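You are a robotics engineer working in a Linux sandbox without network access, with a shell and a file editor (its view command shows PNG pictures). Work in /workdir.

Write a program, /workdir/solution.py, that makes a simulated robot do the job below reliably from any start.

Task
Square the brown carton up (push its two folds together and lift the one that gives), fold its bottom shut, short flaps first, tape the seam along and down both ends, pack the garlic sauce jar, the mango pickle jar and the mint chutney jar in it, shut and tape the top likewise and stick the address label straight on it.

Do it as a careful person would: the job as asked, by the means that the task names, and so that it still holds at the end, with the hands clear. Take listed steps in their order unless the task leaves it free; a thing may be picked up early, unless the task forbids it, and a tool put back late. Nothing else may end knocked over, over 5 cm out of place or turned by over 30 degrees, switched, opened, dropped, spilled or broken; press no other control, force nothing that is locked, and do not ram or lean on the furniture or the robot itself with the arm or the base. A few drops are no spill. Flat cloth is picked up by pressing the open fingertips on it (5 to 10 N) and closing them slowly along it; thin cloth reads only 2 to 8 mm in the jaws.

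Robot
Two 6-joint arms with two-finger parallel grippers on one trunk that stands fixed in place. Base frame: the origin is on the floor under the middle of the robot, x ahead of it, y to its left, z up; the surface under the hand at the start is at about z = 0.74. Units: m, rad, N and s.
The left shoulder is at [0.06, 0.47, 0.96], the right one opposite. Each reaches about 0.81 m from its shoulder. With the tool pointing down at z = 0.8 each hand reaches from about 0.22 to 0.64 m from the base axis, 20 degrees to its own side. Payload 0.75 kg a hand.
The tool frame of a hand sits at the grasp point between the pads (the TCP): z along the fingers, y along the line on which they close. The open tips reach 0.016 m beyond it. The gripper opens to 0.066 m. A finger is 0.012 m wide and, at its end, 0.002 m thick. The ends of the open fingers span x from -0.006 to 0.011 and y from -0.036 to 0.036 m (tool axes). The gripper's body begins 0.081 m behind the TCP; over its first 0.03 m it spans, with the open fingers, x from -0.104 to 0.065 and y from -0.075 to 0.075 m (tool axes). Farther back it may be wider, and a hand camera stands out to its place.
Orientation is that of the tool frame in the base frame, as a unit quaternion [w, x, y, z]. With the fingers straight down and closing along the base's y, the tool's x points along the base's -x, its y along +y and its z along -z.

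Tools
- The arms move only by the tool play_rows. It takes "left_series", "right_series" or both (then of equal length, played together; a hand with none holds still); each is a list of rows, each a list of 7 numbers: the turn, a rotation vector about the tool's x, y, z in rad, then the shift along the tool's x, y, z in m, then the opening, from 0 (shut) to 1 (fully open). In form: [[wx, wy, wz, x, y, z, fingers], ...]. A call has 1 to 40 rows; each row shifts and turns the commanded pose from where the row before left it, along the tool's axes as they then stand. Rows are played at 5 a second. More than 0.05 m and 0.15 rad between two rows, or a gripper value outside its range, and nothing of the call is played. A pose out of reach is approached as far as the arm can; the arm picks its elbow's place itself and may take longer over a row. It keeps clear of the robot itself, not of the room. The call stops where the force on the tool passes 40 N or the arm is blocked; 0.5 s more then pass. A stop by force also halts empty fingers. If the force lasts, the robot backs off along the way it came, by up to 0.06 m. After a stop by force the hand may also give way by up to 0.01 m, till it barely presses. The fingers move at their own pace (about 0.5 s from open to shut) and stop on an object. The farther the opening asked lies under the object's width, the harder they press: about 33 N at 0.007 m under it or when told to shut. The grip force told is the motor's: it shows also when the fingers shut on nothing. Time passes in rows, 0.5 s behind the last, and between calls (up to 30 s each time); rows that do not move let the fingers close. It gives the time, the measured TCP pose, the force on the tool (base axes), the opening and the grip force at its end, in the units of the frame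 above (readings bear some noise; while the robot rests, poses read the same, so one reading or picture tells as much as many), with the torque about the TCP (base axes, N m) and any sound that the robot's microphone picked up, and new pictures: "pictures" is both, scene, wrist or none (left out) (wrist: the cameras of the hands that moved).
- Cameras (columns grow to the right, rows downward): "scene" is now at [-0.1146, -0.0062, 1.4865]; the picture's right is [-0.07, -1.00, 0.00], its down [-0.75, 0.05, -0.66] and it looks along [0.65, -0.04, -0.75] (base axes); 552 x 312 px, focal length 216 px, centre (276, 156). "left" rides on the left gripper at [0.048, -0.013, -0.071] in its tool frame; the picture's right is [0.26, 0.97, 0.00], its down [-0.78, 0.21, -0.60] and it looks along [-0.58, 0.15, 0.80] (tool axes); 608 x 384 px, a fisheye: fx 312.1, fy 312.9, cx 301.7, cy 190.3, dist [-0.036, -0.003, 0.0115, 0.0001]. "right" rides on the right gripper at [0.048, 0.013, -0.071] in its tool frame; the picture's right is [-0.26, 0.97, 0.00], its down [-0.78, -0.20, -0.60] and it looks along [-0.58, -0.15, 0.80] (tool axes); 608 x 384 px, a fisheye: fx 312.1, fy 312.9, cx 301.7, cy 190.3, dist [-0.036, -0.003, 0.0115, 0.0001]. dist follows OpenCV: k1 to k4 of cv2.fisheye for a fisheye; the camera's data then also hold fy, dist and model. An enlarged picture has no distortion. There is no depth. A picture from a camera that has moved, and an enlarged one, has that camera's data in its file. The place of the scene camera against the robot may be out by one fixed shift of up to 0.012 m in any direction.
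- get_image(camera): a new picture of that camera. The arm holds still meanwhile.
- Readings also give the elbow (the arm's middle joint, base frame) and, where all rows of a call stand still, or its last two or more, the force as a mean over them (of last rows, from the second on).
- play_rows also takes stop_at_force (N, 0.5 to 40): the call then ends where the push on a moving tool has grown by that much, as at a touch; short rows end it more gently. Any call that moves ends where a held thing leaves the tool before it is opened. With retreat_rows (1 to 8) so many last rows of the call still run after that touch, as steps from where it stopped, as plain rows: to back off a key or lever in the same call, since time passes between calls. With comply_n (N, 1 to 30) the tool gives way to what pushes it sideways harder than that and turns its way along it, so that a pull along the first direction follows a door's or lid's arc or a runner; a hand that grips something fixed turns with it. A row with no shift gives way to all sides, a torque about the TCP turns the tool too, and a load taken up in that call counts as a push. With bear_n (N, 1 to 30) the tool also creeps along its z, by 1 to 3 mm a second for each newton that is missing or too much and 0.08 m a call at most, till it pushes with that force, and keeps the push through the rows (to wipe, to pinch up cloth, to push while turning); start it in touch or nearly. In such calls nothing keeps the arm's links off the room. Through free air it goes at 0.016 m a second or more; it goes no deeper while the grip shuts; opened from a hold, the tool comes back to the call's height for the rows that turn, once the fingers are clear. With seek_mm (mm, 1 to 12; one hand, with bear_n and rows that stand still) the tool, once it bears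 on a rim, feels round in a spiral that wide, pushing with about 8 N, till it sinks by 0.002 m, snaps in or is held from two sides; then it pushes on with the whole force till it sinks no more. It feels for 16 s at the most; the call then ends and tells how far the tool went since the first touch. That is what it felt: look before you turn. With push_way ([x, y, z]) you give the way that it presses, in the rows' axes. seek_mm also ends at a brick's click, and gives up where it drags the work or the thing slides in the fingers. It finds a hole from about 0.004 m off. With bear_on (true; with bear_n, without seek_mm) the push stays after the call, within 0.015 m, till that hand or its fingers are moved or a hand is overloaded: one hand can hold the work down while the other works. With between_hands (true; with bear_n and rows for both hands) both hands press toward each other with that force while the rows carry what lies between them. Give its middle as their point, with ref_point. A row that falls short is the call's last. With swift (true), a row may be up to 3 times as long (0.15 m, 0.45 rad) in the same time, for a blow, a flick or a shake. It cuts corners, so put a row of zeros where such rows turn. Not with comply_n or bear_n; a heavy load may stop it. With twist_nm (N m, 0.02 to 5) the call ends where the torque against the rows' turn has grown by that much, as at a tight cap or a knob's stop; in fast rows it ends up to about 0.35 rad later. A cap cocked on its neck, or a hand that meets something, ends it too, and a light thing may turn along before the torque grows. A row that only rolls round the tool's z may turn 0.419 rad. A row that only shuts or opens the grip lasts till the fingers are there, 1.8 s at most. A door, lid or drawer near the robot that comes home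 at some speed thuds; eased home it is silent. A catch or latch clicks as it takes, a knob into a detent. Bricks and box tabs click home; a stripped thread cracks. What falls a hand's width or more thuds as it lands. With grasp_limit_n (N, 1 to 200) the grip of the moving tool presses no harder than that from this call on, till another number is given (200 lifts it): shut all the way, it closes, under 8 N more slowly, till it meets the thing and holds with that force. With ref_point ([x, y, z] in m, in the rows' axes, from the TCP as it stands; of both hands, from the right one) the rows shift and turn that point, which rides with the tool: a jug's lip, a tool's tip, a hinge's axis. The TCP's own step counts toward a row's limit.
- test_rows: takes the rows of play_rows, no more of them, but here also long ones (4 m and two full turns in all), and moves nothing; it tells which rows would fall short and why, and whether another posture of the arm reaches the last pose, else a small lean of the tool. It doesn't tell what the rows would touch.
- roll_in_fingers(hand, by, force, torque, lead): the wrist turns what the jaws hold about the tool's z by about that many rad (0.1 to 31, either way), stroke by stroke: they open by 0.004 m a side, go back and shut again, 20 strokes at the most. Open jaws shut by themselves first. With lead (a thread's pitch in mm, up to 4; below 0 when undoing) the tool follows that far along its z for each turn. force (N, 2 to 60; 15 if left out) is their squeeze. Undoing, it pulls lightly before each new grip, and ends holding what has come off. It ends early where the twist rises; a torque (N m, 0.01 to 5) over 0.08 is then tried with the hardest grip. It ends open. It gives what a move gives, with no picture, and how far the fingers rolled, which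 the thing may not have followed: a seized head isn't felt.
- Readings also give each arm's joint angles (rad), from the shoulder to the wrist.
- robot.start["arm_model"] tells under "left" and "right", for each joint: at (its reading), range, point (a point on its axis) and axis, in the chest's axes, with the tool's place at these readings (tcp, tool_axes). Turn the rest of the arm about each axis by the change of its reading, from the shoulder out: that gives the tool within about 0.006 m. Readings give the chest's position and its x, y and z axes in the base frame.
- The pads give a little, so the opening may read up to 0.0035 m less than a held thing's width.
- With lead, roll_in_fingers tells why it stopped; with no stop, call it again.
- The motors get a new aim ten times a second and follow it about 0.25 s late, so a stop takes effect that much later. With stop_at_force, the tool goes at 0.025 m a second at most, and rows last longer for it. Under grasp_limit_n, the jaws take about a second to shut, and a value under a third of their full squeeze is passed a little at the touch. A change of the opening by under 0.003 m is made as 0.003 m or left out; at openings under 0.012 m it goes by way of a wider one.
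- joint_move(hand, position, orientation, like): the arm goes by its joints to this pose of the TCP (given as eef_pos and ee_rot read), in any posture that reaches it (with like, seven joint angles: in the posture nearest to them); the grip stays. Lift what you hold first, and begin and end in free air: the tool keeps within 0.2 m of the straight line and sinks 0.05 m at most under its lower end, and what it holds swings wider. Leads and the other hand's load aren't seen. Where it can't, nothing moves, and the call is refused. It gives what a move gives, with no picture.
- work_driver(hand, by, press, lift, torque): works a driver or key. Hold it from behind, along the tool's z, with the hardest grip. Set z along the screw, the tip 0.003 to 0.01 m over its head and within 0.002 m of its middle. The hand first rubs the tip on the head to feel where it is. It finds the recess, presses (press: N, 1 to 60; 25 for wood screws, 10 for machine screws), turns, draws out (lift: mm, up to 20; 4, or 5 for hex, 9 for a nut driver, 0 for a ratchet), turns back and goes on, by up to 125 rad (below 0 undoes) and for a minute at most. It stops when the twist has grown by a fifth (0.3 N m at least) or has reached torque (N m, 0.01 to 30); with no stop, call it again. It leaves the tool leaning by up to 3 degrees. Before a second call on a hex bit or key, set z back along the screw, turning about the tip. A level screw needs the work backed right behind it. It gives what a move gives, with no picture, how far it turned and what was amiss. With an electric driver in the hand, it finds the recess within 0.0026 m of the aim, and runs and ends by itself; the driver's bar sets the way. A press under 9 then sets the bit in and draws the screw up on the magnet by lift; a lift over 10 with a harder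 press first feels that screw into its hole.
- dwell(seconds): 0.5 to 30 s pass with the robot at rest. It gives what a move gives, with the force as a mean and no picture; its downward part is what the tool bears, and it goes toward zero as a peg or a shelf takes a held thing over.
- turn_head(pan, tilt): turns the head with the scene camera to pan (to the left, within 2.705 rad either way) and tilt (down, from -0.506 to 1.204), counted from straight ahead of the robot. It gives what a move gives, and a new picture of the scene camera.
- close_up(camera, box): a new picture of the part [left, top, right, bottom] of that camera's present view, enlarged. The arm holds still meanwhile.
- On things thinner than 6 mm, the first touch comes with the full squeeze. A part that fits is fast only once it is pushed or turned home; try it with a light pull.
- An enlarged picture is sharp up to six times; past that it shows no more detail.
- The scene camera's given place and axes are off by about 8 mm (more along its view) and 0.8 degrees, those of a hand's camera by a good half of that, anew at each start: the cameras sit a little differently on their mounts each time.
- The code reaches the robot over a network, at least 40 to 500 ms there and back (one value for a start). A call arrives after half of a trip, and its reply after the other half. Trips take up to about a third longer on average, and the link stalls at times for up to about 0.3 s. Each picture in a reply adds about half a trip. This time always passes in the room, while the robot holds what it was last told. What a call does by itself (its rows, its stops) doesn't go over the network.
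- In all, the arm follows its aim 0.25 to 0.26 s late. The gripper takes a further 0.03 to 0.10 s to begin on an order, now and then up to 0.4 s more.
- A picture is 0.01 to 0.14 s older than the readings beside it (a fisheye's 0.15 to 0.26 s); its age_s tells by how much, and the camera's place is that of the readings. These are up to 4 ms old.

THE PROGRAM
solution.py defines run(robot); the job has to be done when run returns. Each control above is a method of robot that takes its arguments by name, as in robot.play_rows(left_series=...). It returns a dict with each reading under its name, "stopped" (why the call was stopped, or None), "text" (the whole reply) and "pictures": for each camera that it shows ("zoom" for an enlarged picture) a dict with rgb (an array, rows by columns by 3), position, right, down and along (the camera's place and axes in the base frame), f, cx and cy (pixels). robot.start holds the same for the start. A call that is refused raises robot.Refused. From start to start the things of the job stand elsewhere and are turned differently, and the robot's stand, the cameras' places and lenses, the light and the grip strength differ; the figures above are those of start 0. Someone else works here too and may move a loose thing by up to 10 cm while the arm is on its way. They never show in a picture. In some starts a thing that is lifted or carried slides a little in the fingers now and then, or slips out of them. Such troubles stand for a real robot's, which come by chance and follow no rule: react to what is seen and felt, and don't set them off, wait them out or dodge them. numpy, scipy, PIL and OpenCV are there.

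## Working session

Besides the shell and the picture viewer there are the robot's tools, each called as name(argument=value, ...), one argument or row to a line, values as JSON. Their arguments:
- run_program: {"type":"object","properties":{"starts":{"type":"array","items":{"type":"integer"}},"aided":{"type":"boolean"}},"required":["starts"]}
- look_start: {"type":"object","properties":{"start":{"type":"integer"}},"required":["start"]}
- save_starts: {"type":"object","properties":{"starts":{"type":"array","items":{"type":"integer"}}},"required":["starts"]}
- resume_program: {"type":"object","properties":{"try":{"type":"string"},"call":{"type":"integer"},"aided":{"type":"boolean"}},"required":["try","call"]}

Start 0 reads:
time_s: 0.0
left_eef_pos: [0.4017, 0.3264, 1.0627]
left_ee_rot: [-0.005, 0.0, 1.0, 0.003]
left_wrist_force: [0.5, -0.2, 0.1]
left_torque: [0.07, 0.03, -0.01]
left_finger_gap: 0.0659
left_grasp_force: 0.1
left_joint angles: [0.398, 0.045, 0.0, 1.508, 0.0, 1.6, 0.398]
left_elbow: [0.127, 0.442, 1.2569]
right_eef_pos: [0.3501, -0.0511, 0.997]
right_ee_rot: [-0.004, -0.002, 1.0, -0.005]
right_wrist_force: [0.5, 0.5, 0.1]
right_torque: [-0.06, -0.03, 0.0]
right_finger_gap: 0.0659
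right_grasp_force: 0.1
right_joint angles: [0.965, 0.574, 0.0, 0.939, 0.002, 1.644, 0.96]
right_elbow: [0.1811, -0.295, 1.1802]
chest position: [-0.0, -0.0, 0.96]
chest axes: [[1.0, 0.0, 0.0], [0.0, 1.0, 0.0], [0.0, 0.0, 1.0]]
head pan, tilt: [-0.066, 0.855]
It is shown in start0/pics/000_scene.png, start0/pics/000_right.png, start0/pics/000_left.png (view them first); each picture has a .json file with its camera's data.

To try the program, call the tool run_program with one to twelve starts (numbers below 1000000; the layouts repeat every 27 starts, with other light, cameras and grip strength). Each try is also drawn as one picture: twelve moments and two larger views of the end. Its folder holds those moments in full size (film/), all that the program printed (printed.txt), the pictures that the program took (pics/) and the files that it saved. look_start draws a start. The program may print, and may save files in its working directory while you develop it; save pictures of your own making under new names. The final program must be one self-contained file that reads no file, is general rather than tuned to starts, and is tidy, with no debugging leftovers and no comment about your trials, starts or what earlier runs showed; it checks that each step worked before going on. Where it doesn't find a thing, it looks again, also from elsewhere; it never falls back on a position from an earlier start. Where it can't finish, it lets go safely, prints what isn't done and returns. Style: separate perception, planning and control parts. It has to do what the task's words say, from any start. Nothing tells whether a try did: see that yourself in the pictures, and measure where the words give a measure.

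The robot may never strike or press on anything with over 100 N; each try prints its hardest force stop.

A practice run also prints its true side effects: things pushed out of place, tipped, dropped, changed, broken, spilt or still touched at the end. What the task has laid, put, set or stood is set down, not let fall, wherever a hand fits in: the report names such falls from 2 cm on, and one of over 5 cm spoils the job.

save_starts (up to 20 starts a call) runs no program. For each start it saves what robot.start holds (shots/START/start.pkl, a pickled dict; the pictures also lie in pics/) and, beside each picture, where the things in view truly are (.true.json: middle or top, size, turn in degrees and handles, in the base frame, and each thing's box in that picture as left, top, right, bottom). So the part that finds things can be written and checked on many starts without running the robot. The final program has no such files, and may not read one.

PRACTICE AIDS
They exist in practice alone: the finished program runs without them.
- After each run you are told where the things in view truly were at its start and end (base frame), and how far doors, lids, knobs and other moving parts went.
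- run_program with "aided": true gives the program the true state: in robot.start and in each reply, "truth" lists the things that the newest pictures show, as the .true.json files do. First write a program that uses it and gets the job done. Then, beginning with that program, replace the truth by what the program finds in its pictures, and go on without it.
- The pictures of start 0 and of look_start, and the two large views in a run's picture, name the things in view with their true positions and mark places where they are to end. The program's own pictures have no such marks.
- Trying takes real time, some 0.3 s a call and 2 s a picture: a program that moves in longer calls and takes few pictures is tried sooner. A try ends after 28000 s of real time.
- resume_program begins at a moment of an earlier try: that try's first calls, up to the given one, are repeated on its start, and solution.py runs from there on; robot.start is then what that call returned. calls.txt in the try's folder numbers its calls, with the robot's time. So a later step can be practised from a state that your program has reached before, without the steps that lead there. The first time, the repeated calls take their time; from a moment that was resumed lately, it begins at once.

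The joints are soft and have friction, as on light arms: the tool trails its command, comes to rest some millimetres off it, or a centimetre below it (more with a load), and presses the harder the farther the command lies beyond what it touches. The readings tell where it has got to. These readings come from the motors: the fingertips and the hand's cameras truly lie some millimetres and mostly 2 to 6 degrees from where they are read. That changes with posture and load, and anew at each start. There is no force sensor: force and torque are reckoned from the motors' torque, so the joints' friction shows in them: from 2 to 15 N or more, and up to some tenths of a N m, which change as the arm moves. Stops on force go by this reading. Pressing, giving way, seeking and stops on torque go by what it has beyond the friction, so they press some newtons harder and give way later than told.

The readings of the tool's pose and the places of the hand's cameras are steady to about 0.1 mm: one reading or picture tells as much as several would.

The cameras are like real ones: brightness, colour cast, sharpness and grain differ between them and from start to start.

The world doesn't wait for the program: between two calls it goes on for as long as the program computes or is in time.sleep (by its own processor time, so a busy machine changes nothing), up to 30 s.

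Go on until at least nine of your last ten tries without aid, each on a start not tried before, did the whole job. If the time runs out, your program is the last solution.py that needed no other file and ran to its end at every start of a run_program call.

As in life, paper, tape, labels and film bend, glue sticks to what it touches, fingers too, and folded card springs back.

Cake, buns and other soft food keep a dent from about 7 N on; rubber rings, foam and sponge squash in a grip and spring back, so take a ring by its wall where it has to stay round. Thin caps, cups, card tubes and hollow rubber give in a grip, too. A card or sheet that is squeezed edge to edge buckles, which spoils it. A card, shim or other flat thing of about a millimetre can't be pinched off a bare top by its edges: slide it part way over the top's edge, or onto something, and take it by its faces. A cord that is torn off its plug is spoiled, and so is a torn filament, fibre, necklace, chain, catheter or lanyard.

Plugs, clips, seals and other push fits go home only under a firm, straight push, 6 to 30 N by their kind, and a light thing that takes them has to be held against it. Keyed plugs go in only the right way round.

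```bash
cd /workdir; ls -laR . | head -50; nproc; free -g; python3 -V; cat start0/pics/*.json
```

```text
.:
total 16
drwxr-xr-x  4 agent agent 4096 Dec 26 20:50 .
drwxr-xr-x 22 root  root  4096 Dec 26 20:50 ..
drwxr-xr-x  2 agent agent 4096 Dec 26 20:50 pics
drwxr-xr-x  3 agent agent 4096 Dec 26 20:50 start0

./pics:
total 8
drwxr-xr-x 2 agent agent 4096 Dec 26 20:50 .
drwxr-xr-x 4 agent agent 4096 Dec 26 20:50 ..

./start0:
total 12
drwxr-xr-x 3 agent agent 4096 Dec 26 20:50 .
drwxr-xr-x 4 agent agent 4096 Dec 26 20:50 ..
drwxr-xr-x 2 agent agent 4096 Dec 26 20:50 pics

./start0/pics:
total 936
drwxr-xr-x 2 agent agent   4096 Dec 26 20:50 .
drwxr-xr-x 3 agent agent   4096 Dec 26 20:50 ..
-rw-r--r-- 1 agent agent    271 Jan  1  1970 000_left.json
-rw-r--r-- 1 agent agent 376430 Jan  1  1970 000_left.png
-rw-r--r-- 1 agent agent    275 Jan  1  1970 000_right.json
-rw-r--r-- 1 agent agent 316819 Jan  1  1970 000_right.png
-rw-r--r-- 1 agent agent    201 Jan  1  1970 000_scene.json
-rw-r--r-- 1 agent agent 240811 Jan  1  1970 000_scene.png
2
               total        used        free      shared  buff/cache   available
Mem:               3           0           3           0           0           3
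Swap:              0           0           0
Python 3.13.15
{"position": [0.3549, 0.3129, 1.1333], "right": [-0.256, 0.9666, 0.0068], "down": [0.7813, 0.2027, 0.5902], "along": [0.5693, 0.1565, -0.8071], "f": 312.1, "cx": 301.7, "cy": 190.3, "fy": 312.9, "dist": [-0.036, -0.003, 0.0115, 0.0001], "model": "fisheye", "age_s": 0.18}{"position": [0.3034, -0.0378, 1.0684], "right": [0.2523, 0.9675, -0.0133], "down": [0.7817, -0.1957, 0.5922], "along": [0.5704, -0.1598, -0.8057], "f": 312.1, "cx": 301.7, "cy": 190.3, "fy": 312.9, "dist": [-0.036, -0.003, 0.0115, 0.0001], "model": "fisheye", "age_s": 0.21}{"position": [-0.1146, -0.0062, 1.4865], "right": [-0.0665, -0.9978, 0.0], "down": [-0.7532, 0.0502, -0.6558], "along": [0.6544, -0.0436, -0.7549], "f": 215.9, "cx": 276.0, "cy": 156.0, "age_s": 0.041}
```

View /workdir/start0/pics/000_scene.png

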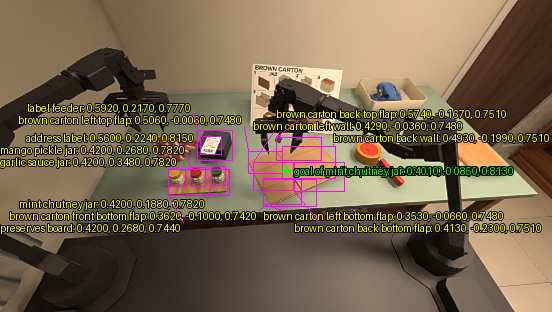

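View /workdir/start0/pics/000_left.png

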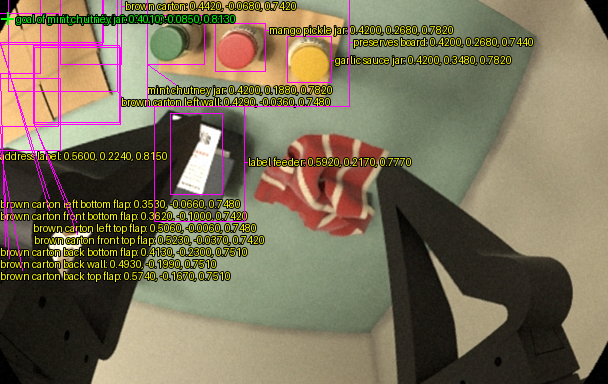

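View /workdir/start0/pics/000_right.png

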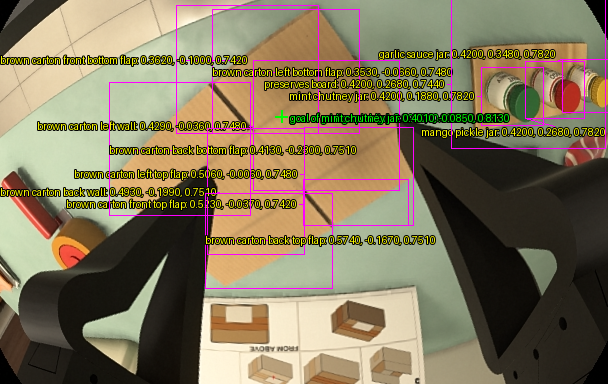

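save_starts(
  starts=[0,1,2,3,4,5,6,7,8,9,10,11,12,13,14,15,16,17,18,19],
)

```text
shots/0: start.pkl, pics/000_scene.true.json, pics/000_right.true.json, pics/000_left.true.json
shots/1: start.pkl, pics/000_scene.true.json, pics/000_right.true.json, pics/000_left.true.json
shots/2: start.pkl, pics/000_scene.true.json, pics/000_right.true.json, pics/000_left.true.json
shots/3: start.pkl, pics/000_scene.true.json, pics/000_right.true.json, pics/000_left.true.json
shots/4: start.pkl, pics/000_scene.true.json, pics/000_right.true.json, pics/000_left.true.json
shots/5: start.pkl, pics/000_scene.true.json, pics/000_right.true.json, pics/000_left.true.json
shots/6: start.pkl, pics/000_scene.true.json, pics/000_right.true.json, pics/000_left.true.json
shots/7: start.pkl, pics/000_scene.true.json, pics/000_right.true.json, pics/000_left.true.json
shots/8: start.pkl, pics/000_scene.true.json, pics/000_right.true.json, pics/000_left.true.json
shots/9: start.pkl, pics/000_scene.true.json, pics/000_right.true.json, pics/000_left.true.json
shots/10: start.pkl, pics/000_scene.true.json, pics/000_right.true.json, pics/000_left.true.json
shots/11: start.pkl, pics/000_scene.true.json, pics/000_right.true.json, pics/000_left.true.json
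shots/12: start.pkl, pics/000_scene.true.json, pics/000_right.true.json, pics/000_left.true.json
shots/13: start.pkl, pics/000_scene.true.json, pics/000_right.true.json, pics/000_left.true.json
shots/14: start.pkl, pics/000_scene.true.json, pics/000_right.true.json, pics/000_left.true.json
shots/15: start.pkl, pics/000_scene.true.json, pics/000_right.true.json, pics/000_left.true.json
shots/16: start.pkl, pics/000_scene.true.json, pics/000_right.true.json, pics/000_left.true.json
shots/17: start.pkl, pics/000_scene.true.json, pics/000_right.true.json, pics/000_left.true.json
shots/18: start.pkl, pics/000_scene.true.json, pics/000_right.true.json, pics/000_left.true.json
shots/19: start.pkl, pics/000_scene.true.json, pics/000_right.true.json, pics/000_left.true.json
```

save_starts(
  starts=[20,21,22,23,24,25,26],
)

```text
shots/20: start.pkl, pics/000_scene.true.json, pics/000_right.true.json, pics/000_left.true.json
shots/21: start.pkl, pics/000_scene.true.json, pics/000_right.true.json, pics/000_left.true.json
shots/22: start.pkl, pics/000_scene.true.json, pics/000_right.true.json, pics/000_left.true.json
shots/23: start.pkl, pics/000_scene.true.json, pics/000_right.true.json, pics/000_left.true.json
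shots/24: start.pkl, pics/000_scene.true.json, pics/000_right.true.json, pics/000_left.true.json
shots/25: start.pkl, pics/000_scene.true.json, pics/000_right.true.json, pics/000_left.true.json
shots/26: start.pkl, pics/000_scene.true.json, pics/000_right.true.json, pics/000_left.true.json
```

```bash
cd /workdir; ls shots/0 shots/0/pics; python3 -c "
import json,pickle
for c in ['scene']:
    d=json.load(open(f'shots/0/pics/000_{c}.true.json'))
    print(type(d))
    if isinstance(d,dict):
        for k,v in d.items(): print(k,v)
    else:
        for v in d: print(v)
s=pickle.load(open('shots/0/start.pkl','rb'))
for k,v in s.items():
    if k!='pictures': print(k,repr(v))
for k,v in s['pictures'].items(): print(k,{a:(b if a!='rgb' else b.shape) for a,b in v.items()})
"; pip list 2>/dev/null
```

```text
shots/0:
pics
start.pkl

shots/0/pics:
000_left.json
000_left.png
000_left.true.json
000_right.json
000_right.png
000_right.true.json
000_scene.json
000_scene.png
000_scene.true.json
<class 'dict'>
time_s 0.0
things [{'name': 'brown carton', 'centre': [0.442, -0.068, 0.742], 'size': [0.21, 0.101, 0.004], 'yaw': -69.0, 'tilt': 0, 'foot_top_z': [0.74, 0.743]}, {'name': 'garlic sauce jar', 'centre': [0.42, 0.348, 0.782], 'size': [0.048, 0.048, 0.066], 'yaw': -90.0, 'tilt': 0, 'foot_top_z': [0.749, 0.815], 'box': [168, 169, 185, 186]}, {'name': 'brown carton inside', 'top': [0.401, -0.085, 0.813], 'size': [0.198, 0.128], 'yaw': -69.0}, {'name': 'mango pickle jar', 'centre': [0.42, 0.268, 0.782], 'size': [0.048, 0.048, 0.066], 'yaw': -90.0, 'tilt': 0, 'foot_top_z': [0.749, 0.815], 'box': [190, 167, 205, 186]}, {'name': 'mint chutney jar', 'centre': [0.42, 0.188, 0.782], 'size': [0.048, 0.048, 0.066], 'yaw': -90.0, 'tilt': 0, 'foot_top_z': [0.749, 0.815], 'box': [211, 166, 225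, 185]}, {'name': 'address label', 'centre': [0.56, 0.224, 0.815], 'size': [0.062, 0.1, 0.0], 'yaw': -101.0, 'tilt': 0, 'foot_top_z': [0.814, 0.816], 'box': [200, 136, 221, 154]}, {'name': 'brown carton left bottom flap', 'centre': [0.353, -0.066, 0.748], 'handles': [[0.336, -0.097, 0.749]], 'moves': 'turns', 'axis': [0.37, -0.93, 0.03], 'pivot': [0.386, -0.053, 0.748], 'now': 0.0, 'shut_open': [90.0, 0.0], 'box': [263, 178, 301, 204]}, {'name': 'brown carton front bottom flap', 'centre': [0.362, -0.1, 0.742], 'handles': [[0.324, -0.078, 0.742]], 'moves': 'turns', 'axis': [-0.37, 0.93, 0.0], 'pivot': [0.395, -0.087, 0.742], 'now': 0.0, 'shut_open': [90.0, 0.0], 'box': [263, 179, 316, 206]}, {'name': 'brown carton left wall', 'centre': [0.429, -0.036, 0.748], 'moves': 'turns', 'axis': [-0.93, -0.37, 0.0], 'pivot': [0.455, -0.101, 0.749], 'now': 2.0, 'shut_open': [90.0, 0.0], 'box': [253, 162, 293, 190]}, {'name': 'brown carton left top flap', 'centre': [0.506, -0.006, 0.748], 'handles': [[0.532, 0.004, 0.748]], 'moves': 'turns', 'axis': [-0.37, 0.93, -0.03], 'pivot': [0.473, -0.019, 0.748], 'now': 0.0, 'shut_open': [90.0, 0.0], 'box': [248, 151, 282, 173]}, {'name': 'brown carton front top flap', 'centre': [0.523, -0.037, 0.742], 'handles': [[0.548, -0.027, 0.742]], 'moves': 'turns', 'axis': [0.37, -0.93, 0.0], 'pivot': [0.489, -0.05, 0.742], 'now': 0.0, 'shut_open': [90.0, 0.0]}, {'name': 'brown carton back bottom flap', 'centre': [0.413, -0.23, 0.751], 'handles': [[0.4, -0.272, 0.751]], 'moves': 'turns', 'axis': [0.37, -0.93, 0.0], 'pivot': [0.446, -0.217, 0.751], 'now': 0.0, 'shut_open': [90.0, 0.0], 'box': [294, 162, 344, 191]}, {'name': 'brown carton back wall', 'centre': [0.493, -0.199, 0.751], 'moves': 'turns', 'axis': [-0.93, -0.37, 0.0], 'pivot': [0.532, -0.296,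 0.749], 'now': 178.0, 'shut_open': [90.0, 0.0], 'box': [282, 146, 335, 178]}, {'name': 'preserves board', 'centre': [0.42, 0.268, 0.744], 'size': [0.23, 0.11, 0.009], 'yaw': -90.0, 'tilt': 0, 'foot_top_z': [0.74, 0.749], 'box': [168, 169, 229, 195]}, {'name': 'brown carton back top flap', 'centre': [0.574, -0.167, 0.751], 'handles': [[0.599, -0.157, 0.751]], 'moves': 'turns', 'axis': [-0.37, 0.93, 0.0], 'pivot': [0.541, -0.18, 0.751], 'now': 0.0, 'shut_open': [90.0, 0.0], 'box': [276, 137, 321, 160]}, {'name': 'label feeder', 'centre': [0.592, 0.217, 0.777], 'size': [0.12, 0.118, 0.075], 'yaw': -101.0, 'tilt': 0, 'foot_top_z': [0.74, 0.815], 'box': [197, 130, 232, 160]}]
stopped None
text 'time_s: 0.0\nleft_eef_pos: [0.4017, 0.3264, 1.0627]\nleft_ee_rot: [-0.005, 0.0, 1.0, 0.003]\nleft_wrist_force: [0.5, -0.2, 0.1]\nleft_torque: [0.07, 0.03, -0.01]\nleft_finger_gap: 0.0659\nleft_grasp_force: 0.1\nleft_joint angles: [0.398, 0.045, 0.0, 1.508, 0.0, 1.6, 0.398]\nleft_elbow: [0.127, 0.442, 1.2569]\nright_eef_pos: [0.3501, -0.0511, 0.997]\nright_ee_rot: [-0.004, -0.002, 1.0, -0.005]\nright_wrist_force: [0.5, 0.5, 0.1]\nright_torque: [-0.06, -0.03, 0.0]\nright_finger_gap: 0.0659\nright_grasp_force: 0.1\nright_joint angles: [0.965, 0.574, 0.0, 0.939, 0.002, 1.644, 0.96]\nright_elbow: [0.1811, -0.295, 1.1802]\nchest position: [-0.0, -0.0, 0.96]\nchest axes: [[1.0, 0.0, 0.0], [0.0, 1.0, 0.0], [0.0, 0.0, 1.0]]\nhead pan, tilt: [-0.066, 0.855]'
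time_s 0.0
left_eef_pos [0.4017, 0.3264, 1.0627]
left_ee_rot [-0.005, 0.0, 1.0, 0.003]
left_wrist_force [0.5, -0.2, 0.1]
left_torque [0.07, 0.03, -0.01]
left_finger_gap 0.0659
left_grasp_force 0.1
left_joint angles [0.398, 0.045, 0.0, 1.508, 0.0, 1.6, 0.398]
left_elbow [0.127, 0.442, 1.2569]
right_eef_pos [0.3501, -0.0511, 0.997]
right_ee_rot [-0.004, -0.002, 1.0, -0.005]
right_wrist_force [0.5, 0.5, 0.1]
right_torque [-0.06, -0.03, 0.0]
right_finger_gap 0.0659
right_grasp_force 0.1
right_joint angles [0.965, 0.574, 0.0, 0.939, 0.002, 1.644, 0.96]
right_elbow [0.1811, -0.295, 1.1802]
chest position [-0.0, -0.0, 0.96]
chest axes [[1.0, 0.0, 0.0], [0.0, 1.0, 0.0], [0.0, 0.0, 1.0]]
head pan, tilt [-0.066, 0.855]
arm_model {'left': {'at': [0.39828, 0.04485, 0.0, 1.50866, -0.00017, 1.60012, 0.39724], 'range': [[-3.05433, 3.05433], [-1.81514, 1.22173], [0.0, 0.0], [0.03491, 3.10669], [-3.05433, 3.05433], [-1.8326, 2.19911], [-3.05433, 3.05433]], 'point': [[0.06, 0.47, -0.048], [0.06, 0.47, 0.0], [0.06, 0.47, 0.0], [0.1272, 0.4417, 0.297], [0.3116, 0.3642, 0.3005], [0.4037, 0.3254, 0.3022], [0.4026, 0.3259, 0.1975]], 'axis': [[0.0, 0.0, -1.0], [0.3878, 0.9217, 0.0], [0.0, 0.0, 0.0], [0.3878, 0.9217, 0.0], [-0.9216, 0.3877, -0.0172], [0.3878, 0.9217, 0.0001], [0.0111, -0.0048, 0.9999]], 'slides': [False, False, False, False, False, False, False], 'tcp': [0.4016, 0.3264, 0.1025], 'tool_axes': [[-0.9999, 0.0003, 0.0103], [0.0003, 1.0, 0.0048], [-0.0103, 0.0048, -0.9999]]}, 'right': {'at': [0.96464, 0.57421, 0.0, 0.93899, 0.00192, 1.6434, 0.96028], 'range': [[-3.05433, 3.05433], [-1.81514, 1.22173], [0.0, 0.0], [0.03491, 3.10669], [-3.05433, 3.05433], [-1.8326, 2.19911], [-3.05433, 3.05433]], 'point': [[0.06, -0.47, -0.0481], [0.06, -0.47, 0.0], [0.06, -0.47, 0.0], [0.1813, -0.295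, 0.2195], [0.2951, -0.1309, 0.231], [0.352, -0.0488, 0.2368], [0.3509, -0.05, 0.132]], 'axis': [[0.0, 0.0, 1.0], [-0.8218, 0.5697, 0.0], [0.0, 0.0, 0.0], [-0.8218, 0.5697, 0.0], [0.5688, 0.8205, 0.0575], [-0.8219, 0.5696, 0.002], [-0.0103, -0.0113, -0.9999]], 'slides': [False, False, False, False, False, False, False], 'tcp': [0.35, -0.0511, 0.037], 'tool_axes': [[-0.9999, -0.0037, 0.0095], [-0.0038, 0.9999, -0.0113], [-0.0095, -0.0113, -0.9999]]}}
scene {'position': array([-0.1146, -0.0062,  1.4865]), 'right': array([-0.0665, -0.9978,  0.    ]), 'down': array([-0.7532,  0.0502, -0.6558]), 'along': array([ 0.6544, -0.0436, -0.7549]), 'f': 215.9, 'cx': 276.0, 'cy': 156.0, 'age_s': 0.041, 'rgb': (312, 552, 3)}
right {'position': array([ 0.3034, -0.0378,  1.0684]), 'right': array([ 0.2523,  0.9675, -0.0133]), 'down': array([ 0.7817, -0.1957,  0.5922]), 'along': array([ 0.5704, -0.1598, -0.8057]), 'f': 312.1, 'cx': 301.7, 'cy': 190.3, 'fy': 312.9, 'dist': array([-0.036 , -0.003 ,  0.0115,  0.0001]), 'model': 'fisheye', 'age_s': 0.21, 'rgb': (384, 608, 3)}
left {'position': array([0.3549, 0.3129, 1.1333]), 'right': array([-0.256 ,  0.9666,  0.0068]), 'down': array([0.7813, 0.2027, 0.5902]), 'along': array([ 0.5693,  0.1565, -0.8071]), 'f': 312.1, 'cx': 301.7, 'cy': 190.3, 'fy': 312.9, 'dist': array([-0.036 , -0.003 ,  0.0115,  0.0001]), 'model': 'fisheye', 'age_s': 0.18, 'rgb': (384, 608, 3)}
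```

```bash
cd /workdir; mkdir -p tmp; python3 -c "
from PIL import Image
W=Image.new('RGB',(552*3,312*5))
for i in range(15):
    W.paste(Image.open(f'shots/{i}/pics/000_scene.png'),((i%3)*552,(i//3)*312))
W.save('tmp/m1.png')
W=Image.new('RGB',(552*3,312*4))
for i in range(15,27):
    j=i-15
    W.paste(Image.open(f'shots/{i}/pics/000_scene.png'),((j%3)*552,(j//3)*312))
W.save('tmp/m2.png')
"
```

```text
(no output)
```

View /workdir/tmp/m1.png

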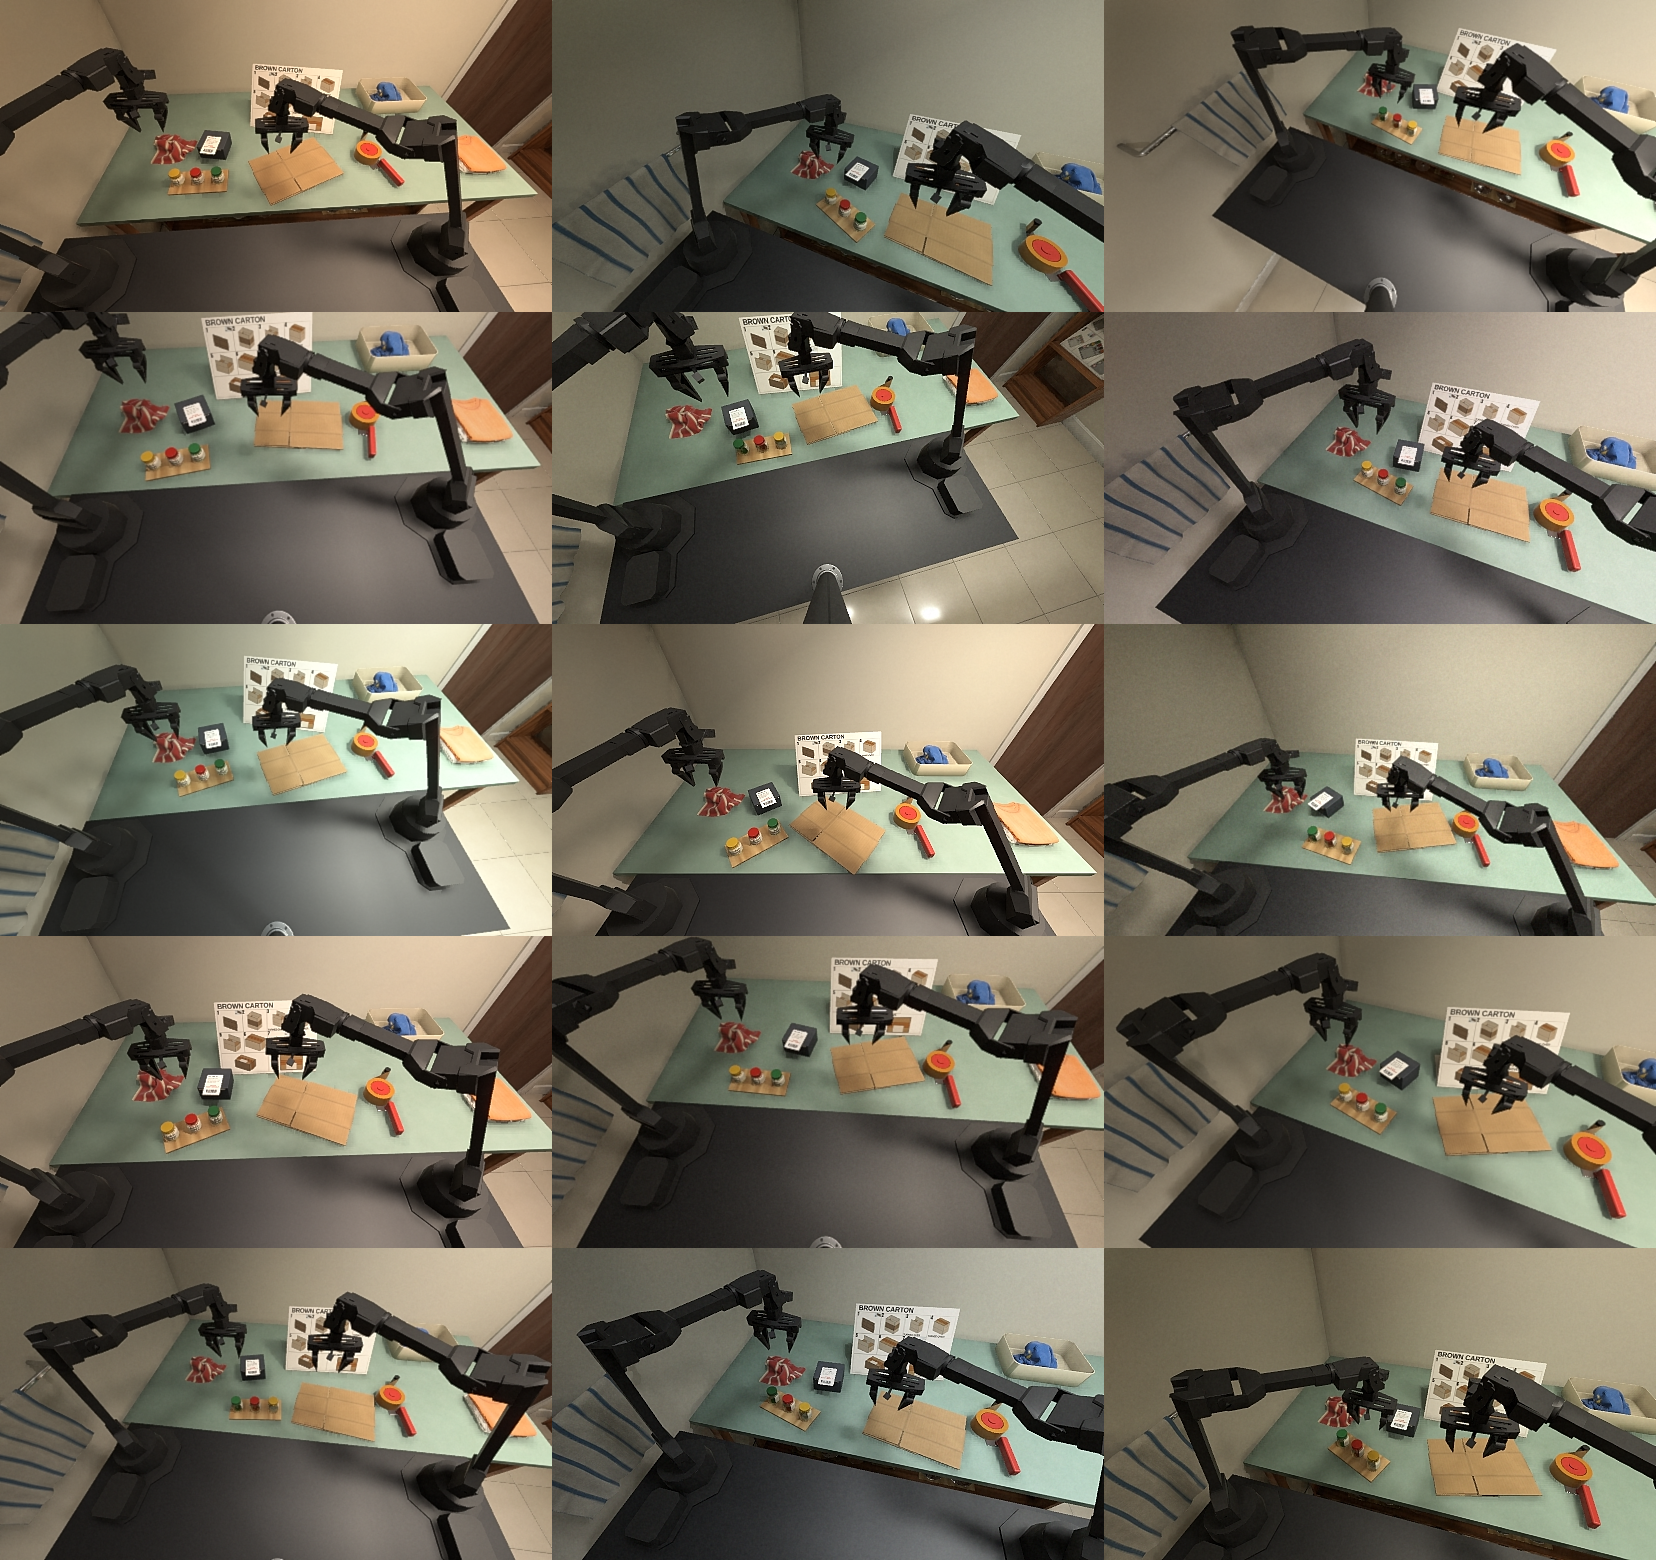

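```bash
cd /workdir; python3 -c "
import json,pickle,numpy as np
names=set()
for i in range(27):
    T={}
    for c in ['scene','left','right']:
        for t in json.load(open(f'shots/{i}/pics/000_{c}.true.json'))['things']:
            T.setdefault(t['name'],t)
    names|=set(T)
    s=pickle.load(open(f'shots/{i}/start.pkl','rb'))
    def f(n):
        t=T.get(n)
        if not t: return '-'
        return str(t.get('centre',t.get('top')))+str(t.get('yaw'))
    print(i,f('brown carton'),T['brown carton']['size'],T['brown carton inside']['size'],'|',f('preserves board'),'|',f('label feeder'),'|',f('garlic sauce jar'),'|',np.round(s['pictures']['scene']['position'],2),round(s['pictures']['scene']['f']), s['head pan, tilt'],s['chest position'])
print(names)
"; python3 -c "import numpy,scipy,cv2,PIL;print(numpy.__version__,scipy.__version__,cv2.__version__,PIL.__version__)"; python3 -c "import mujoco" ; python3 -c "import matplotlib"; which gcc g++ cc
```

```text
0 [0.442, -0.068, 0.742]-69.0 [0.21, 0.101, 0.004] [0.198, 0.128] | [0.42, 0.268, 0.744]-90.0 | [0.592, 0.217, 0.777]-101.0 | [0.42, 0.348, 0.782]-90.0 | [-0.11 -0.01  1.49] 216 [-0.066, 0.855] [-0.0, -0.0, 0.96]
1 [0.475, -0.11, 0.742]-97.0 [0.21, 0.101, 0.004] [0.198, 0.128] | [0.403, 0.172, 0.744]-115.0 | [0.623, 0.169, 0.777]-105.0 | [0.437, 0.245, 0.782]-115.0 | [-0.11  0.04  1.5 ] 216 [0.38, 0.691] [-0.0001, -0.0001, 0.9601]
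2 [0.498, -0.118, 0.742]-84.0 [0.21, 0.101, 0.004] [0.198, 0.128] | [0.435, 0.202, 0.744]80.0 | [0.649, 0.132, 0.777]-68.0 | [0.422, 0.124, 0.782]80.0 | [-0.13  0.03  1.47] 189 [0.412, 1.026] [-0.0001, -0.0001, 0.9603]
3 [0.486, -0.062, 0.742]-97.0 [0.21, 0.101, 0.004] [0.198, 0.128] | [0.325, 0.337, 0.744]-81.0 | [0.523, 0.284, 0.777]-69.0 | [0.313, 0.416, 0.782]-81.0 | [-0.13 -0.    1.47] 227 [-0.056, 1.066] [-0.0001, -0.0002, 0.9601]
4 [0.438, -0.125, 0.742]-83.0 [0.21, 0.101, 0.004] [0.198, 0.128] | [0.332, 0.148, 0.744]88.0 | [0.492, 0.223, 0.777]-82.0 | [0.33, 0.068, 0.782]88.0 | [-0.14 -0.02  1.46] 191 [-0.248, 1.157] [0.0001, 0.0001, 0.96]
5 [0.456, -0.092, 0.742]-88.0 [0.21, 0.101, 0.004] [0.198, 0.128] | [0.398, 0.222, 0.744]-101.0 | [0.556, 0.162, 0.777]-84.0 | [0.414, 0.3, 0.782]-101.0 | [-0.12  0.03  1.48] 221 [0.372, 0.887] [-0.0, 0.0, 0.9601]
6 [0.399, -0.104, 0.742]-76.0 [0.21, 0.101, 0.004] [0.198, 0.128] | [0.372, 0.253, 0.744]-75.0 | [0.565, 0.217, 0.777]-80.0 | [0.351, 0.33, 0.782]-75.0 | [-0.13 -0.01  1.47] 203 [-0.087, 1.004] [0.0002, 0.0001, 0.9601]
7 [0.456, 0.012, 0.742]-129.0 [0.21, 0.101, 0.004] [0.198, 0.128] | [0.347, 0.287, 0.744]-56.0 | [0.554, 0.294, 0.777]-59.0 | [0.302, 0.353, 0.782]-56.0 | [-0.11 -0.    1.5 ] 202 [-0.007, 0.738] [0.0, 0.0, 0.96]
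8 [0.453, -0.021, 0.742]-78.0 [0.21, 0.101, 0.004] [0.198, 0.128] | [0.331, 0.254, 0.744]76.0 | [0.542, 0.332, 0.777]-123.0 | [0.312, 0.176, 0.782]76.0 | [-0.11  0.01  1.5 ] 200 [0.091, 0.702] [0.0001, -0.0, 0.96]
9 [0.46, -0.098, 0.742]-114.0 [0.21, 0.101, 0.004] [0.198, 0.128] | [0.34, 0.265, 0.744]-67.0 | [0.527, 0.207, 0.777]-93.0 | [0.309, 0.339, 0.782]-67.0 | [-0.12 -0.    1.49] 236 [-0.026, 0.871] [0.0002, -0.0001, 0.9599]
10 [0.439, -0.092, 0.742]-77.0 [0.21, 0.101, 0.004] [0.198, 0.128] | [0.334, 0.306, 0.744]-93.0 | [0.536, 0.166, 0.777]-104.0 | [0.338, 0.385, 0.782]-93.0 | [-0.13  0.01  1.47] 217 [0.073, 1.042] [-0.0, -0.0001, 0.9599]
11 [0.438, -0.055, 0.742]-65.0 [0.21, 0.101, 0.004] [0.198, 0.128] | [0.353, 0.314, 0.744]-102.0 | [0.56, 0.246, 0.777]-111.0 | [0.37, 0.392, 0.782]-102.0 | [-0.12  0.03  1.49] 247 [0.38, 0.869] [-0.0, -0.0001, 0.96]
12 [0.401, -0.124, 0.742]-99.0 [0.21, 0.101, 0.004] [0.198, 0.128] | [0.348, 0.158, 0.744]95.0 | [0.574, 0.21, 0.777]-77.0 | [0.355, 0.079, 0.782]95.0 | [-0.12  0.01  1.48] 194 [0.117, 0.956] [0.0, -0.0, 0.9599]
13 [0.461, -0.12, 0.742]-102.0 [0.21, 0.101, 0.004] [0.198, 0.128] | [0.412, 0.308, 0.744]71.0 | [0.595, 0.187, 0.777]-87.0 | [0.386, 0.233, 0.782]71.0 | [-0.12  0.02  1.48] 235 [0.229, 0.873] [0.0001, -0.0, 0.96]
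14 [0.464, -0.107, 0.742]-76.0 [0.21, 0.101, 0.004] [0.198, 0.128] | [0.409, 0.268, 0.744]65.0 | [0.605, 0.132, 0.777]-94.0 | [0.375, 0.195, 0.782]65.0 | [-0.11  0.03  1.5 ] 240 [0.26, 0.714] [0.0, 0.0001, 0.9599]
15 [0.435, 0.023, 0.742]-96.0 [0.21, 0.101, 0.004] [0.198, 0.128] | [0.324, 0.275, 0.744]-96.0 | [0.497, 0.285, 0.777]-89.0 | [0.332, 0.354, 0.782]-96.0 | [-0.13  0.02  1.47] 210 [0.291, 1.072] [-0.0001, -0.0, 0.9599]
16 [0.429, -0.054, 0.742]-112.0 [0.21, 0.101, 0.004] [0.198, 0.128] | [0.345, 0.305, 0.744]137.0 | - | [0.403, 0.251, 0.782]137.0 | [-0.13  0.02  1.47] 194 [0.218, 1.037] [0.0, 0.0, 0.9601]
17 [0.471, -0.099, 0.742]-62.0 [0.21, 0.101, 0.004] [0.198, 0.128] | [0.401, 0.241, 0.744]-101.0 | [0.604, 0.157, 0.777]-80.0 | [0.416, 0.319, 0.782]-101.0 | [-0.13 -0.02  1.48] 190 [-0.241, 0.977] [0.0, 0.0001, 0.9598]
18 [0.459, -0.13, 0.742]-109.0 [0.21, 0.101, 0.004] [0.198, 0.128] | [0.398, 0.101, 0.744]-176.0 | [0.626, 0.189, 0.777]-96.0 | [0.478, 0.107, 0.782]-176.0 | [-0.11 -0.02  1.49] 212 [-0.187, 0.805] [-0.0001, -0.0001, 0.9598]
19 [0.516, -0.033, 0.742]-96.0 [0.21, 0.101, 0.004] [0.198, 0.128] | [0.325, 0.261, 0.744]-98.0 | [0.518, 0.26, 0.777]-86.0 | [0.336, 0.34, 0.782]-98.0 | [-0.12  0.    1.48] 215 [0.021, 0.93] [0.0002, -0.0002, 0.9601]
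2.3.5 1.16.1 4.12.0 12.3.0Traceback (most recent call last):
  File "<string>", line 15, in <module>
    print(i,f('brown carton'),T['brown carton']['size'],T['brown carton inside']['size'],'|',f('preserves board'),'|',f('label feeder'),'|',f('garlic sauce jar'),'|',np.round(s['pictures']['scene']['position'],2),round(s['pictures']['scene']['f']), s['head pan, tilt'],s['chest position'])
                              ~^^^^^^^^^^^^^^^^
KeyError: 'brown carton'
Traceback (most recent call last):
  File "<string>", line 1, in <module>
    import matplotlib
ModuleNotFoundError: No module named 'matplotlib'
which: no gcc in (/usr/local/sbin:/usr/local/bin:/usr/sbin:/usr/bin:/sbin:/bin)
which: no g++ in (/usr/local/sbin:/usr/local/bin:/usr/sbin:/usr/bin:/sbin:/bin)
which: no cc in (/usr/local/sbin:/usr/local/bin:/usr/sbin:/usr/bin:/sbin:/bin)
```

```bash
cd /workdir; cat > solution.py <<'EOF'
import numpy as np
from PIL import Image
def run(robot):
    s=robot.start
    print([a for a in dir(robot) if not a.startswith('_')])
    r=robot.play_rows(right_series=[[0,0,0,0.0,-0.05,-0.02,1]]*6, pictures='both')
    print(r['text'])
    print({k:type(v) for k,v in r.items()})
    r=robot.close_up(camera='scene',box=[245,60,350,135])
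    print(r['text'])
    print({k:(v if k!='rgb' else v.shape) for k,v in r['pictures']['zoom'].items()})
    r=robot.close_up(camera='scene',box=[340,125,420,195])
    r=robot.close_up(camera='scene',box=[240,130,350,210])
    r=robot.close_up(camera='scene',box=[160,120,240,200])
    print(r.get('truth'))
EOF
```

```text
(no output)
```

run_program(
  starts=[0],
  aided=true,
)

```text
start 0: the program crashed; ended at 0 s after 1 calls; force stops 0; side effects: none; picture: runs/003_start0/film.png
truly, at the start (base frame, m): brown carton middle [0.442, -0.068, 0.742], turned -69.0 degrees; garlic sauce jar middle [0.42, 0.348, 0.782], turned -90.0 degrees; brown carton inside top [0.401, -0.085, 0.813], turned -69.0 degrees; mango pickle jar middle [0.42, 0.268, 0.782], turned -90.0 degrees; mint chutney jar middle [0.42, 0.188, 0.782], turned -90.0 degrees; address label middle [0.56, 0.224, 0.815], turned -101.0 degrees; brown carton left bottom flap middle [0.353, -0.066, 0.748], turned to 0.0 degrees (shut 90.0, open 0.0); brown carton front bottom flap middle [0.362, -0.1, 0.742], turned to 0.0 degrees (shut 90.0, open 0.0); brown carton left wall middle [0.429, -0.036, 0.748], turned to 2.0 degrees (shut 90.0, open 0.0); brown carton left top flap middle [0.506, -0.006, 0.748], turned to 0.0 degrees (shut 90.0, open 0.0); brown carton front top flap middle [0.523, -0.037, 0.742], turned to 0.0 degrees (shut 90.0, open 0.0); brown carton back bottom flap middle [0.413, -0.23, 0.751], turned to 0.0 degrees (shut 90.0, open 0.0); brown carton back wall middle [0.493, -0.199, 0.751], turned to 178.0 degrees (shut 90.0, open 0.0); preserves board middle [0.42, 0.268, 0.744], turned -90.0 degrees; brown carton back top flap middle [0.574, -0.167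, 0.751], turned to 0.0 degrees (shut 90.0, open 0.0); label feeder middle [0.592, 0.217, 0.777], turned -101.0 degrees
truly, at the end (base frame, m): brown carton middle [0.442, -0.068, 0.742], turned -69.0 degrees; garlic sauce jar middle [0.42, 0.348, 0.782], turned -90.0 degrees; brown carton inside top [0.401, -0.085, 0.813], turned -69.0 degrees; mango pickle jar middle [0.42, 0.268, 0.782], turned -90.0 degrees; mint chutney jar middle [0.42, 0.188, 0.782], turned -90.0 degrees; address label middle [0.56, 0.224, 0.815], turned -101.0 degrees; brown carton left bottom flap middle [0.353, -0.066, 0.748], turned to 0.0 degrees (shut 90.0, open 0.0); brown carton front bottom flap middle [0.362, -0.1, 0.742], turned to 0.0 degrees (shut 90.0, open 0.0); brown carton left wall middle [0.429, -0.036, 0.748], turned to 2.0 degrees (shut 90.0, open 0.0); brown carton left top flap middle [0.506, -0.006, 0.748], turned to 0.0 degrees (shut 90.0, open 0.0); brown carton front top flap middle [0.523, -0.037, 0.742], turned to 0.0 degrees (shut 90.0, open 0.0); brown carton back bottom flap middle [0.413, -0.23, 0.751], turned to 0.0 degrees (shut 90.0, open 0.0); brown carton back wall middle [0.493, -0.199, 0.751], turned to 178.0 degrees (shut 90.0, open 0.0); preserves board middle [0.42, 0.268, 0.744], turned -90.0 degrees; brown carton back top flap middle [0.574, -0.167, 0.751], turned to 0.0 degrees (shut 90.0, open 0.0); label feeder middle [0.592, 0.217, 0.777], turned -101.0 degrees
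truly, parts that move: brown carton left bottom flap turns from 90 (shut) to 0 (open) degrees: 0 at the start, 0 to 0 on the way, 0 at the end; brown carton front bottom flap turns from 90 (shut) to 0 (open) degrees: 0 at the start, 0 to 0 on the way, 0 at the end; brown carton left wall turns from 90 (shut) to 0 (open) degrees: 2 at the start, 2 to 2 on the way, 2 at the end; brown carton left top flap turns from 90 (shut) to 0 (open) degrees: 0 at the start, 0 to 0 on the way, 0 at the end; brown carton front top flap turns from 90 (shut) to 0 (open) degrees: 0 at the start, 0 to 0 on the way, 0 at the end; brown carton back bottom flap turns from 90 (shut) to 0 (open) degrees: 0 at the start, 0 to 0 on the way, 0 at the end; brown carton back wall turns from 90 (shut) to 0 (open) degrees: 178 at the start, 178 to 178 on the way, 178 at the end; brown carton back top flap turns from 90 (shut) to 0 (open) degrees: 0 at the start, 0 to 0 on the way, 0 at the end
['Refused', 'start']
Traceback (most recent call last):
  File "solution.py", line 6, in run
    r=robot.play_rows(right_series=[[0,0,0,0.0,-0.05,-0.02,1]]*6, pictures='both')
Refused: row 1 steps farther than a row can; nothing moved
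```

```bash
cd /workdir; sed -i 's/0.0,-0.05,-0.02,1\]\]\*6/0.0,-0.045,-0.02,1]]*7/' solution.py; sed -i "s/print(r.get('truth'))//" solution.py
```

```text
(no output)
```

run_program(
  starts=[0],
  aided=true,
)

```text
start 0: the program ran to its end; ended at 3 s after 5 calls; force stops 0; side effects: none; picture: runs/004_start0/film.png
truly, at the start (base frame, m): brown carton middle [0.442, -0.068, 0.742], turned -69.0 degrees; garlic sauce jar middle [0.42, 0.348, 0.782], turned -90.0 degrees; brown carton inside top [0.401, -0.085, 0.813], turned -69.0 degrees; mango pickle jar middle [0.42, 0.268, 0.782], turned -90.0 degrees; mint chutney jar middle [0.42, 0.188, 0.782], turned -90.0 degrees; address label middle [0.56, 0.224, 0.815], turned -101.0 degrees; brown carton left bottom flap middle [0.353, -0.066, 0.748], turned to 0.0 degrees (shut 90.0, open 0.0); brown carton front bottom flap middle [0.362, -0.1, 0.742], turned to 0.0 degrees (shut 90.0, open 0.0); brown carton left wall middle [0.429, -0.036, 0.748], turned to 2.0 degrees (shut 90.0, open 0.0); brown carton left top flap middle [0.506, -0.006, 0.748], turned to 0.0 degrees (shut 90.0, open 0.0); brown carton front top flap middle [0.523, -0.037, 0.742], turned to 0.0 degrees (shut 90.0, open 0.0); brown carton back bottom flap middle [0.413, -0.23, 0.751], turned to 0.0 degrees (shut 90.0, open 0.0); brown carton back wall middle [0.493, -0.199, 0.751], turned to 178.0 degrees (shut 90.0, open 0.0); preserves board middle [0.42, 0.268, 0.744], turned -90.0 degrees; brown carton back top flap middle [0.574, -0.167, 0.751], turned to 0.0 degrees (shut 90.0, open 0.0); label feeder middle [0.592, 0.217, 0.777], turned -101.0 degrees
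truly, at the end (base frame, m): brown carton middle [0.442, -0.068, 0.742], turned -69.0 degrees; garlic sauce jar middle [0.42, 0.348, 0.782], turned -90.0 degrees; brown carton inside top [0.401, -0.085, 0.813], turned -69.0 degrees; mango pickle jar middle [0.42, 0.268, 0.782], turned -90.0 degrees; mint chutney jar middle [0.42, 0.188, 0.782], turned -90.0 degrees; address label middle [0.56, 0.224, 0.815], turned -101.0 degrees; preserves board middle [0.42, 0.268, 0.744], turned -90.0 degrees; label feeder middle [0.592, 0.217, 0.777], turned -101.0 degrees; red napkin middle [0.628, 0.426, 0.755], its own corners [[0.659, 0.46, 0.741], [0.709, 0.41, 0.741], [0.672, 0.348, 0.741], [0.536, 0.502, 0.741]], 32% lying open; red tape gun middle [0.477, -0.486, 0.769], turned 16.0 degrees; brown carton back bottom flap middle [0.413, -0.23, 0.751], turned to 0.0 degrees (shut 90.0, open 0.0); brown carton back wall middle [0.493, -0.199, 0.751], turned to 178.0 degrees (shut 90.0, open 0.0)
truly, parts that move: brown carton left bottom flap turns from 90 (shut) to 0 (open) degrees: 0 at the start, 0 to 0 on the way, 0 at the end; brown carton front bottom flap turns from 90 (shut) to 0 (open) degrees: 0 at the start, 0 to 0 on the way, 0 at the end; brown carton left wall turns from 90 (shut) to 0 (open) degrees: 2 at the start, 2 to 2 on the way, 2 at the end; brown carton left top flap turns from 90 (shut) to 0 (open) degrees: 0 at the start, 0 to 0 on the way, 0 at the end; brown carton front top flap turns from 90 (shut) to 0 (open) degrees: 0 at the start, 0 to 0 on the way, 0 at the end; brown carton back bottom flap turns from 90 (shut) to 0 (open) degrees: 0 at the start, 0 to 0 on the way, 0 at the end; brown carton back wall turns from 90 (shut) to 0 (open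) degrees: 178 at the start, 178 to 178 on the way, 178 at the end; brown carton back top flap turns from 90 (shut) to 0 (open) degrees: 0 at the start, 0 to 0 on the way, 0 at the end
['Refused', 'start']
time_s: 2.0
left_eef_pos: [0.4016, 0.3263, 1.0625]
left_ee_rot: [-0.005, 0.0, 1.0, 0.002]
left_wrist_force: [2.2, -1.1, 2.9]
left_torque: [0.14, 0.21, -0.04]
left_finger_gap: 0.0659
left_grasp_force: 0.2
left_joint angles: [0.398, 0.045, 0.0, 1.51, 0.0, 1.6, 0.398]
left_elbow: [0.127, 0.442, 1.2569]
right_eef_pos: [0.3528, -0.3662, 1.1355]
right_ee_rot: [-0.016, -0.002, 1.0, -0.002]
right_wrist_force: [-0.3, -0.5, -8.9]
right_torque: [0.0, -0.24, -0.02]
right_finger_gap: 0.0659
right_grasp_force: 0.0
right_joint angles: [0.337, -0.113, 0.0, 1.449, 0.007, 1.838, 0.335]
right_elbow: [0.084, -0.462, 1.2651]
right joints allow a turn about the tool's z of: [2.618, -3.316]
chest position: [-0.0, -0.0, 0.96]
chest axes: [[1.0, 0.0, 0.0], [0.0, 1.0, 0.0], [0.0, 0.0, 1.0]]
head pan, tilt: [-0.066, 0.855]
{'stopped': <class 'NoneType'>, 'text': <class 'str'>, 'time_s': <class 'float'>, 'left_eef_pos': <class 'list'>, 'left_ee_rot': <class 'list'>, 'left_wrist_force': <class 'list'>, 'left_torque': <class 'list'>, 'left_finger_gap': <class 'float'>, 'left_grasp_force': <class 'float'>, 'left_joint angles': <class 'list'>, 'left_elbow': <class 'list'>, 'right_eef_pos': <class 'list'>, 'right_ee_rot': <class 'list'>, 'right_wrist_force': <class 'list'>, 'right_torque': <class 'list'>, 'right_finger_gap': <class 'float'>, 'right_grasp_force': <class 'float'>, 'right_joint angles': <class 'list'>, 'right_elbow': <class 'list'>, "right joints allow a turn about the tool's z of": <class 'list'>, 'chest position': <class 'list'>, 'chest axes': <class 'list'>, 'head pan, tilt': <class 'list'>,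 'truth': <class 'list'>, 'pictures': <class 'dict'>}
4.16 times; it has an f, cx and cy of its own
{'position': array([-0.1146, -0.0062,  1.4865]), 'right': array([-0.0665, -0.9978,  0.    ]), 'down': array([-0.7532,  0.0502, -0.6558]), 'along': array([ 0.6544, -0.0436, -0.7549]), 'f': 898.3, 'cx': 186.6, 'cy': 399.4, 'age_s': 0.044, 'rgb': (312, 552, 3)}
```

```bash
cd /workdir; ls -R runs/004_start0 | head -60; cat runs/004_start0/calls.txt; python3 -c "
from PIL import Image
import glob
fs=sorted(glob.glob('runs/004_start0/pics/*zoom*.png'))
W=Image.new('RGB',(552*2,312*2))
for i,f in enumerate(fs): W.paste(Image.open(f),((i%2)*552,(i//2)*312))
W.resize((1656,936),Image.LANCZOS).save('tmp/m1.png')
"
```

```text
runs/004_start0:
calls.txt
film
film.png
pics
printed.txt
solution.py

runs/004_start0/film:
00_0s.png
01_0s.png
02_0s.png
03_2s.png
04_2s.png
05_2s.png
06_2s.png
07_2s.png
08_2s.png
09_3s.png
10_3s.png
11_3s.png

runs/004_start0/pics:
000_left.json
000_left.png
000_right.json
000_right.png
000_scene.json
000_scene.png
001_right.json
001_right.png
001_scene.json
001_scene.png
002_zoom.json
002_zoom.png
003_zoom.json
003_zoom.png
004_zoom.json
004_zoom.png
005_zoom.json
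005_zoom.png
1 2.0 s play_rows
2 2.3 s close_up
3 2.6 s close_up
4 2.8 s close_up
5 3.0 s close_up
```

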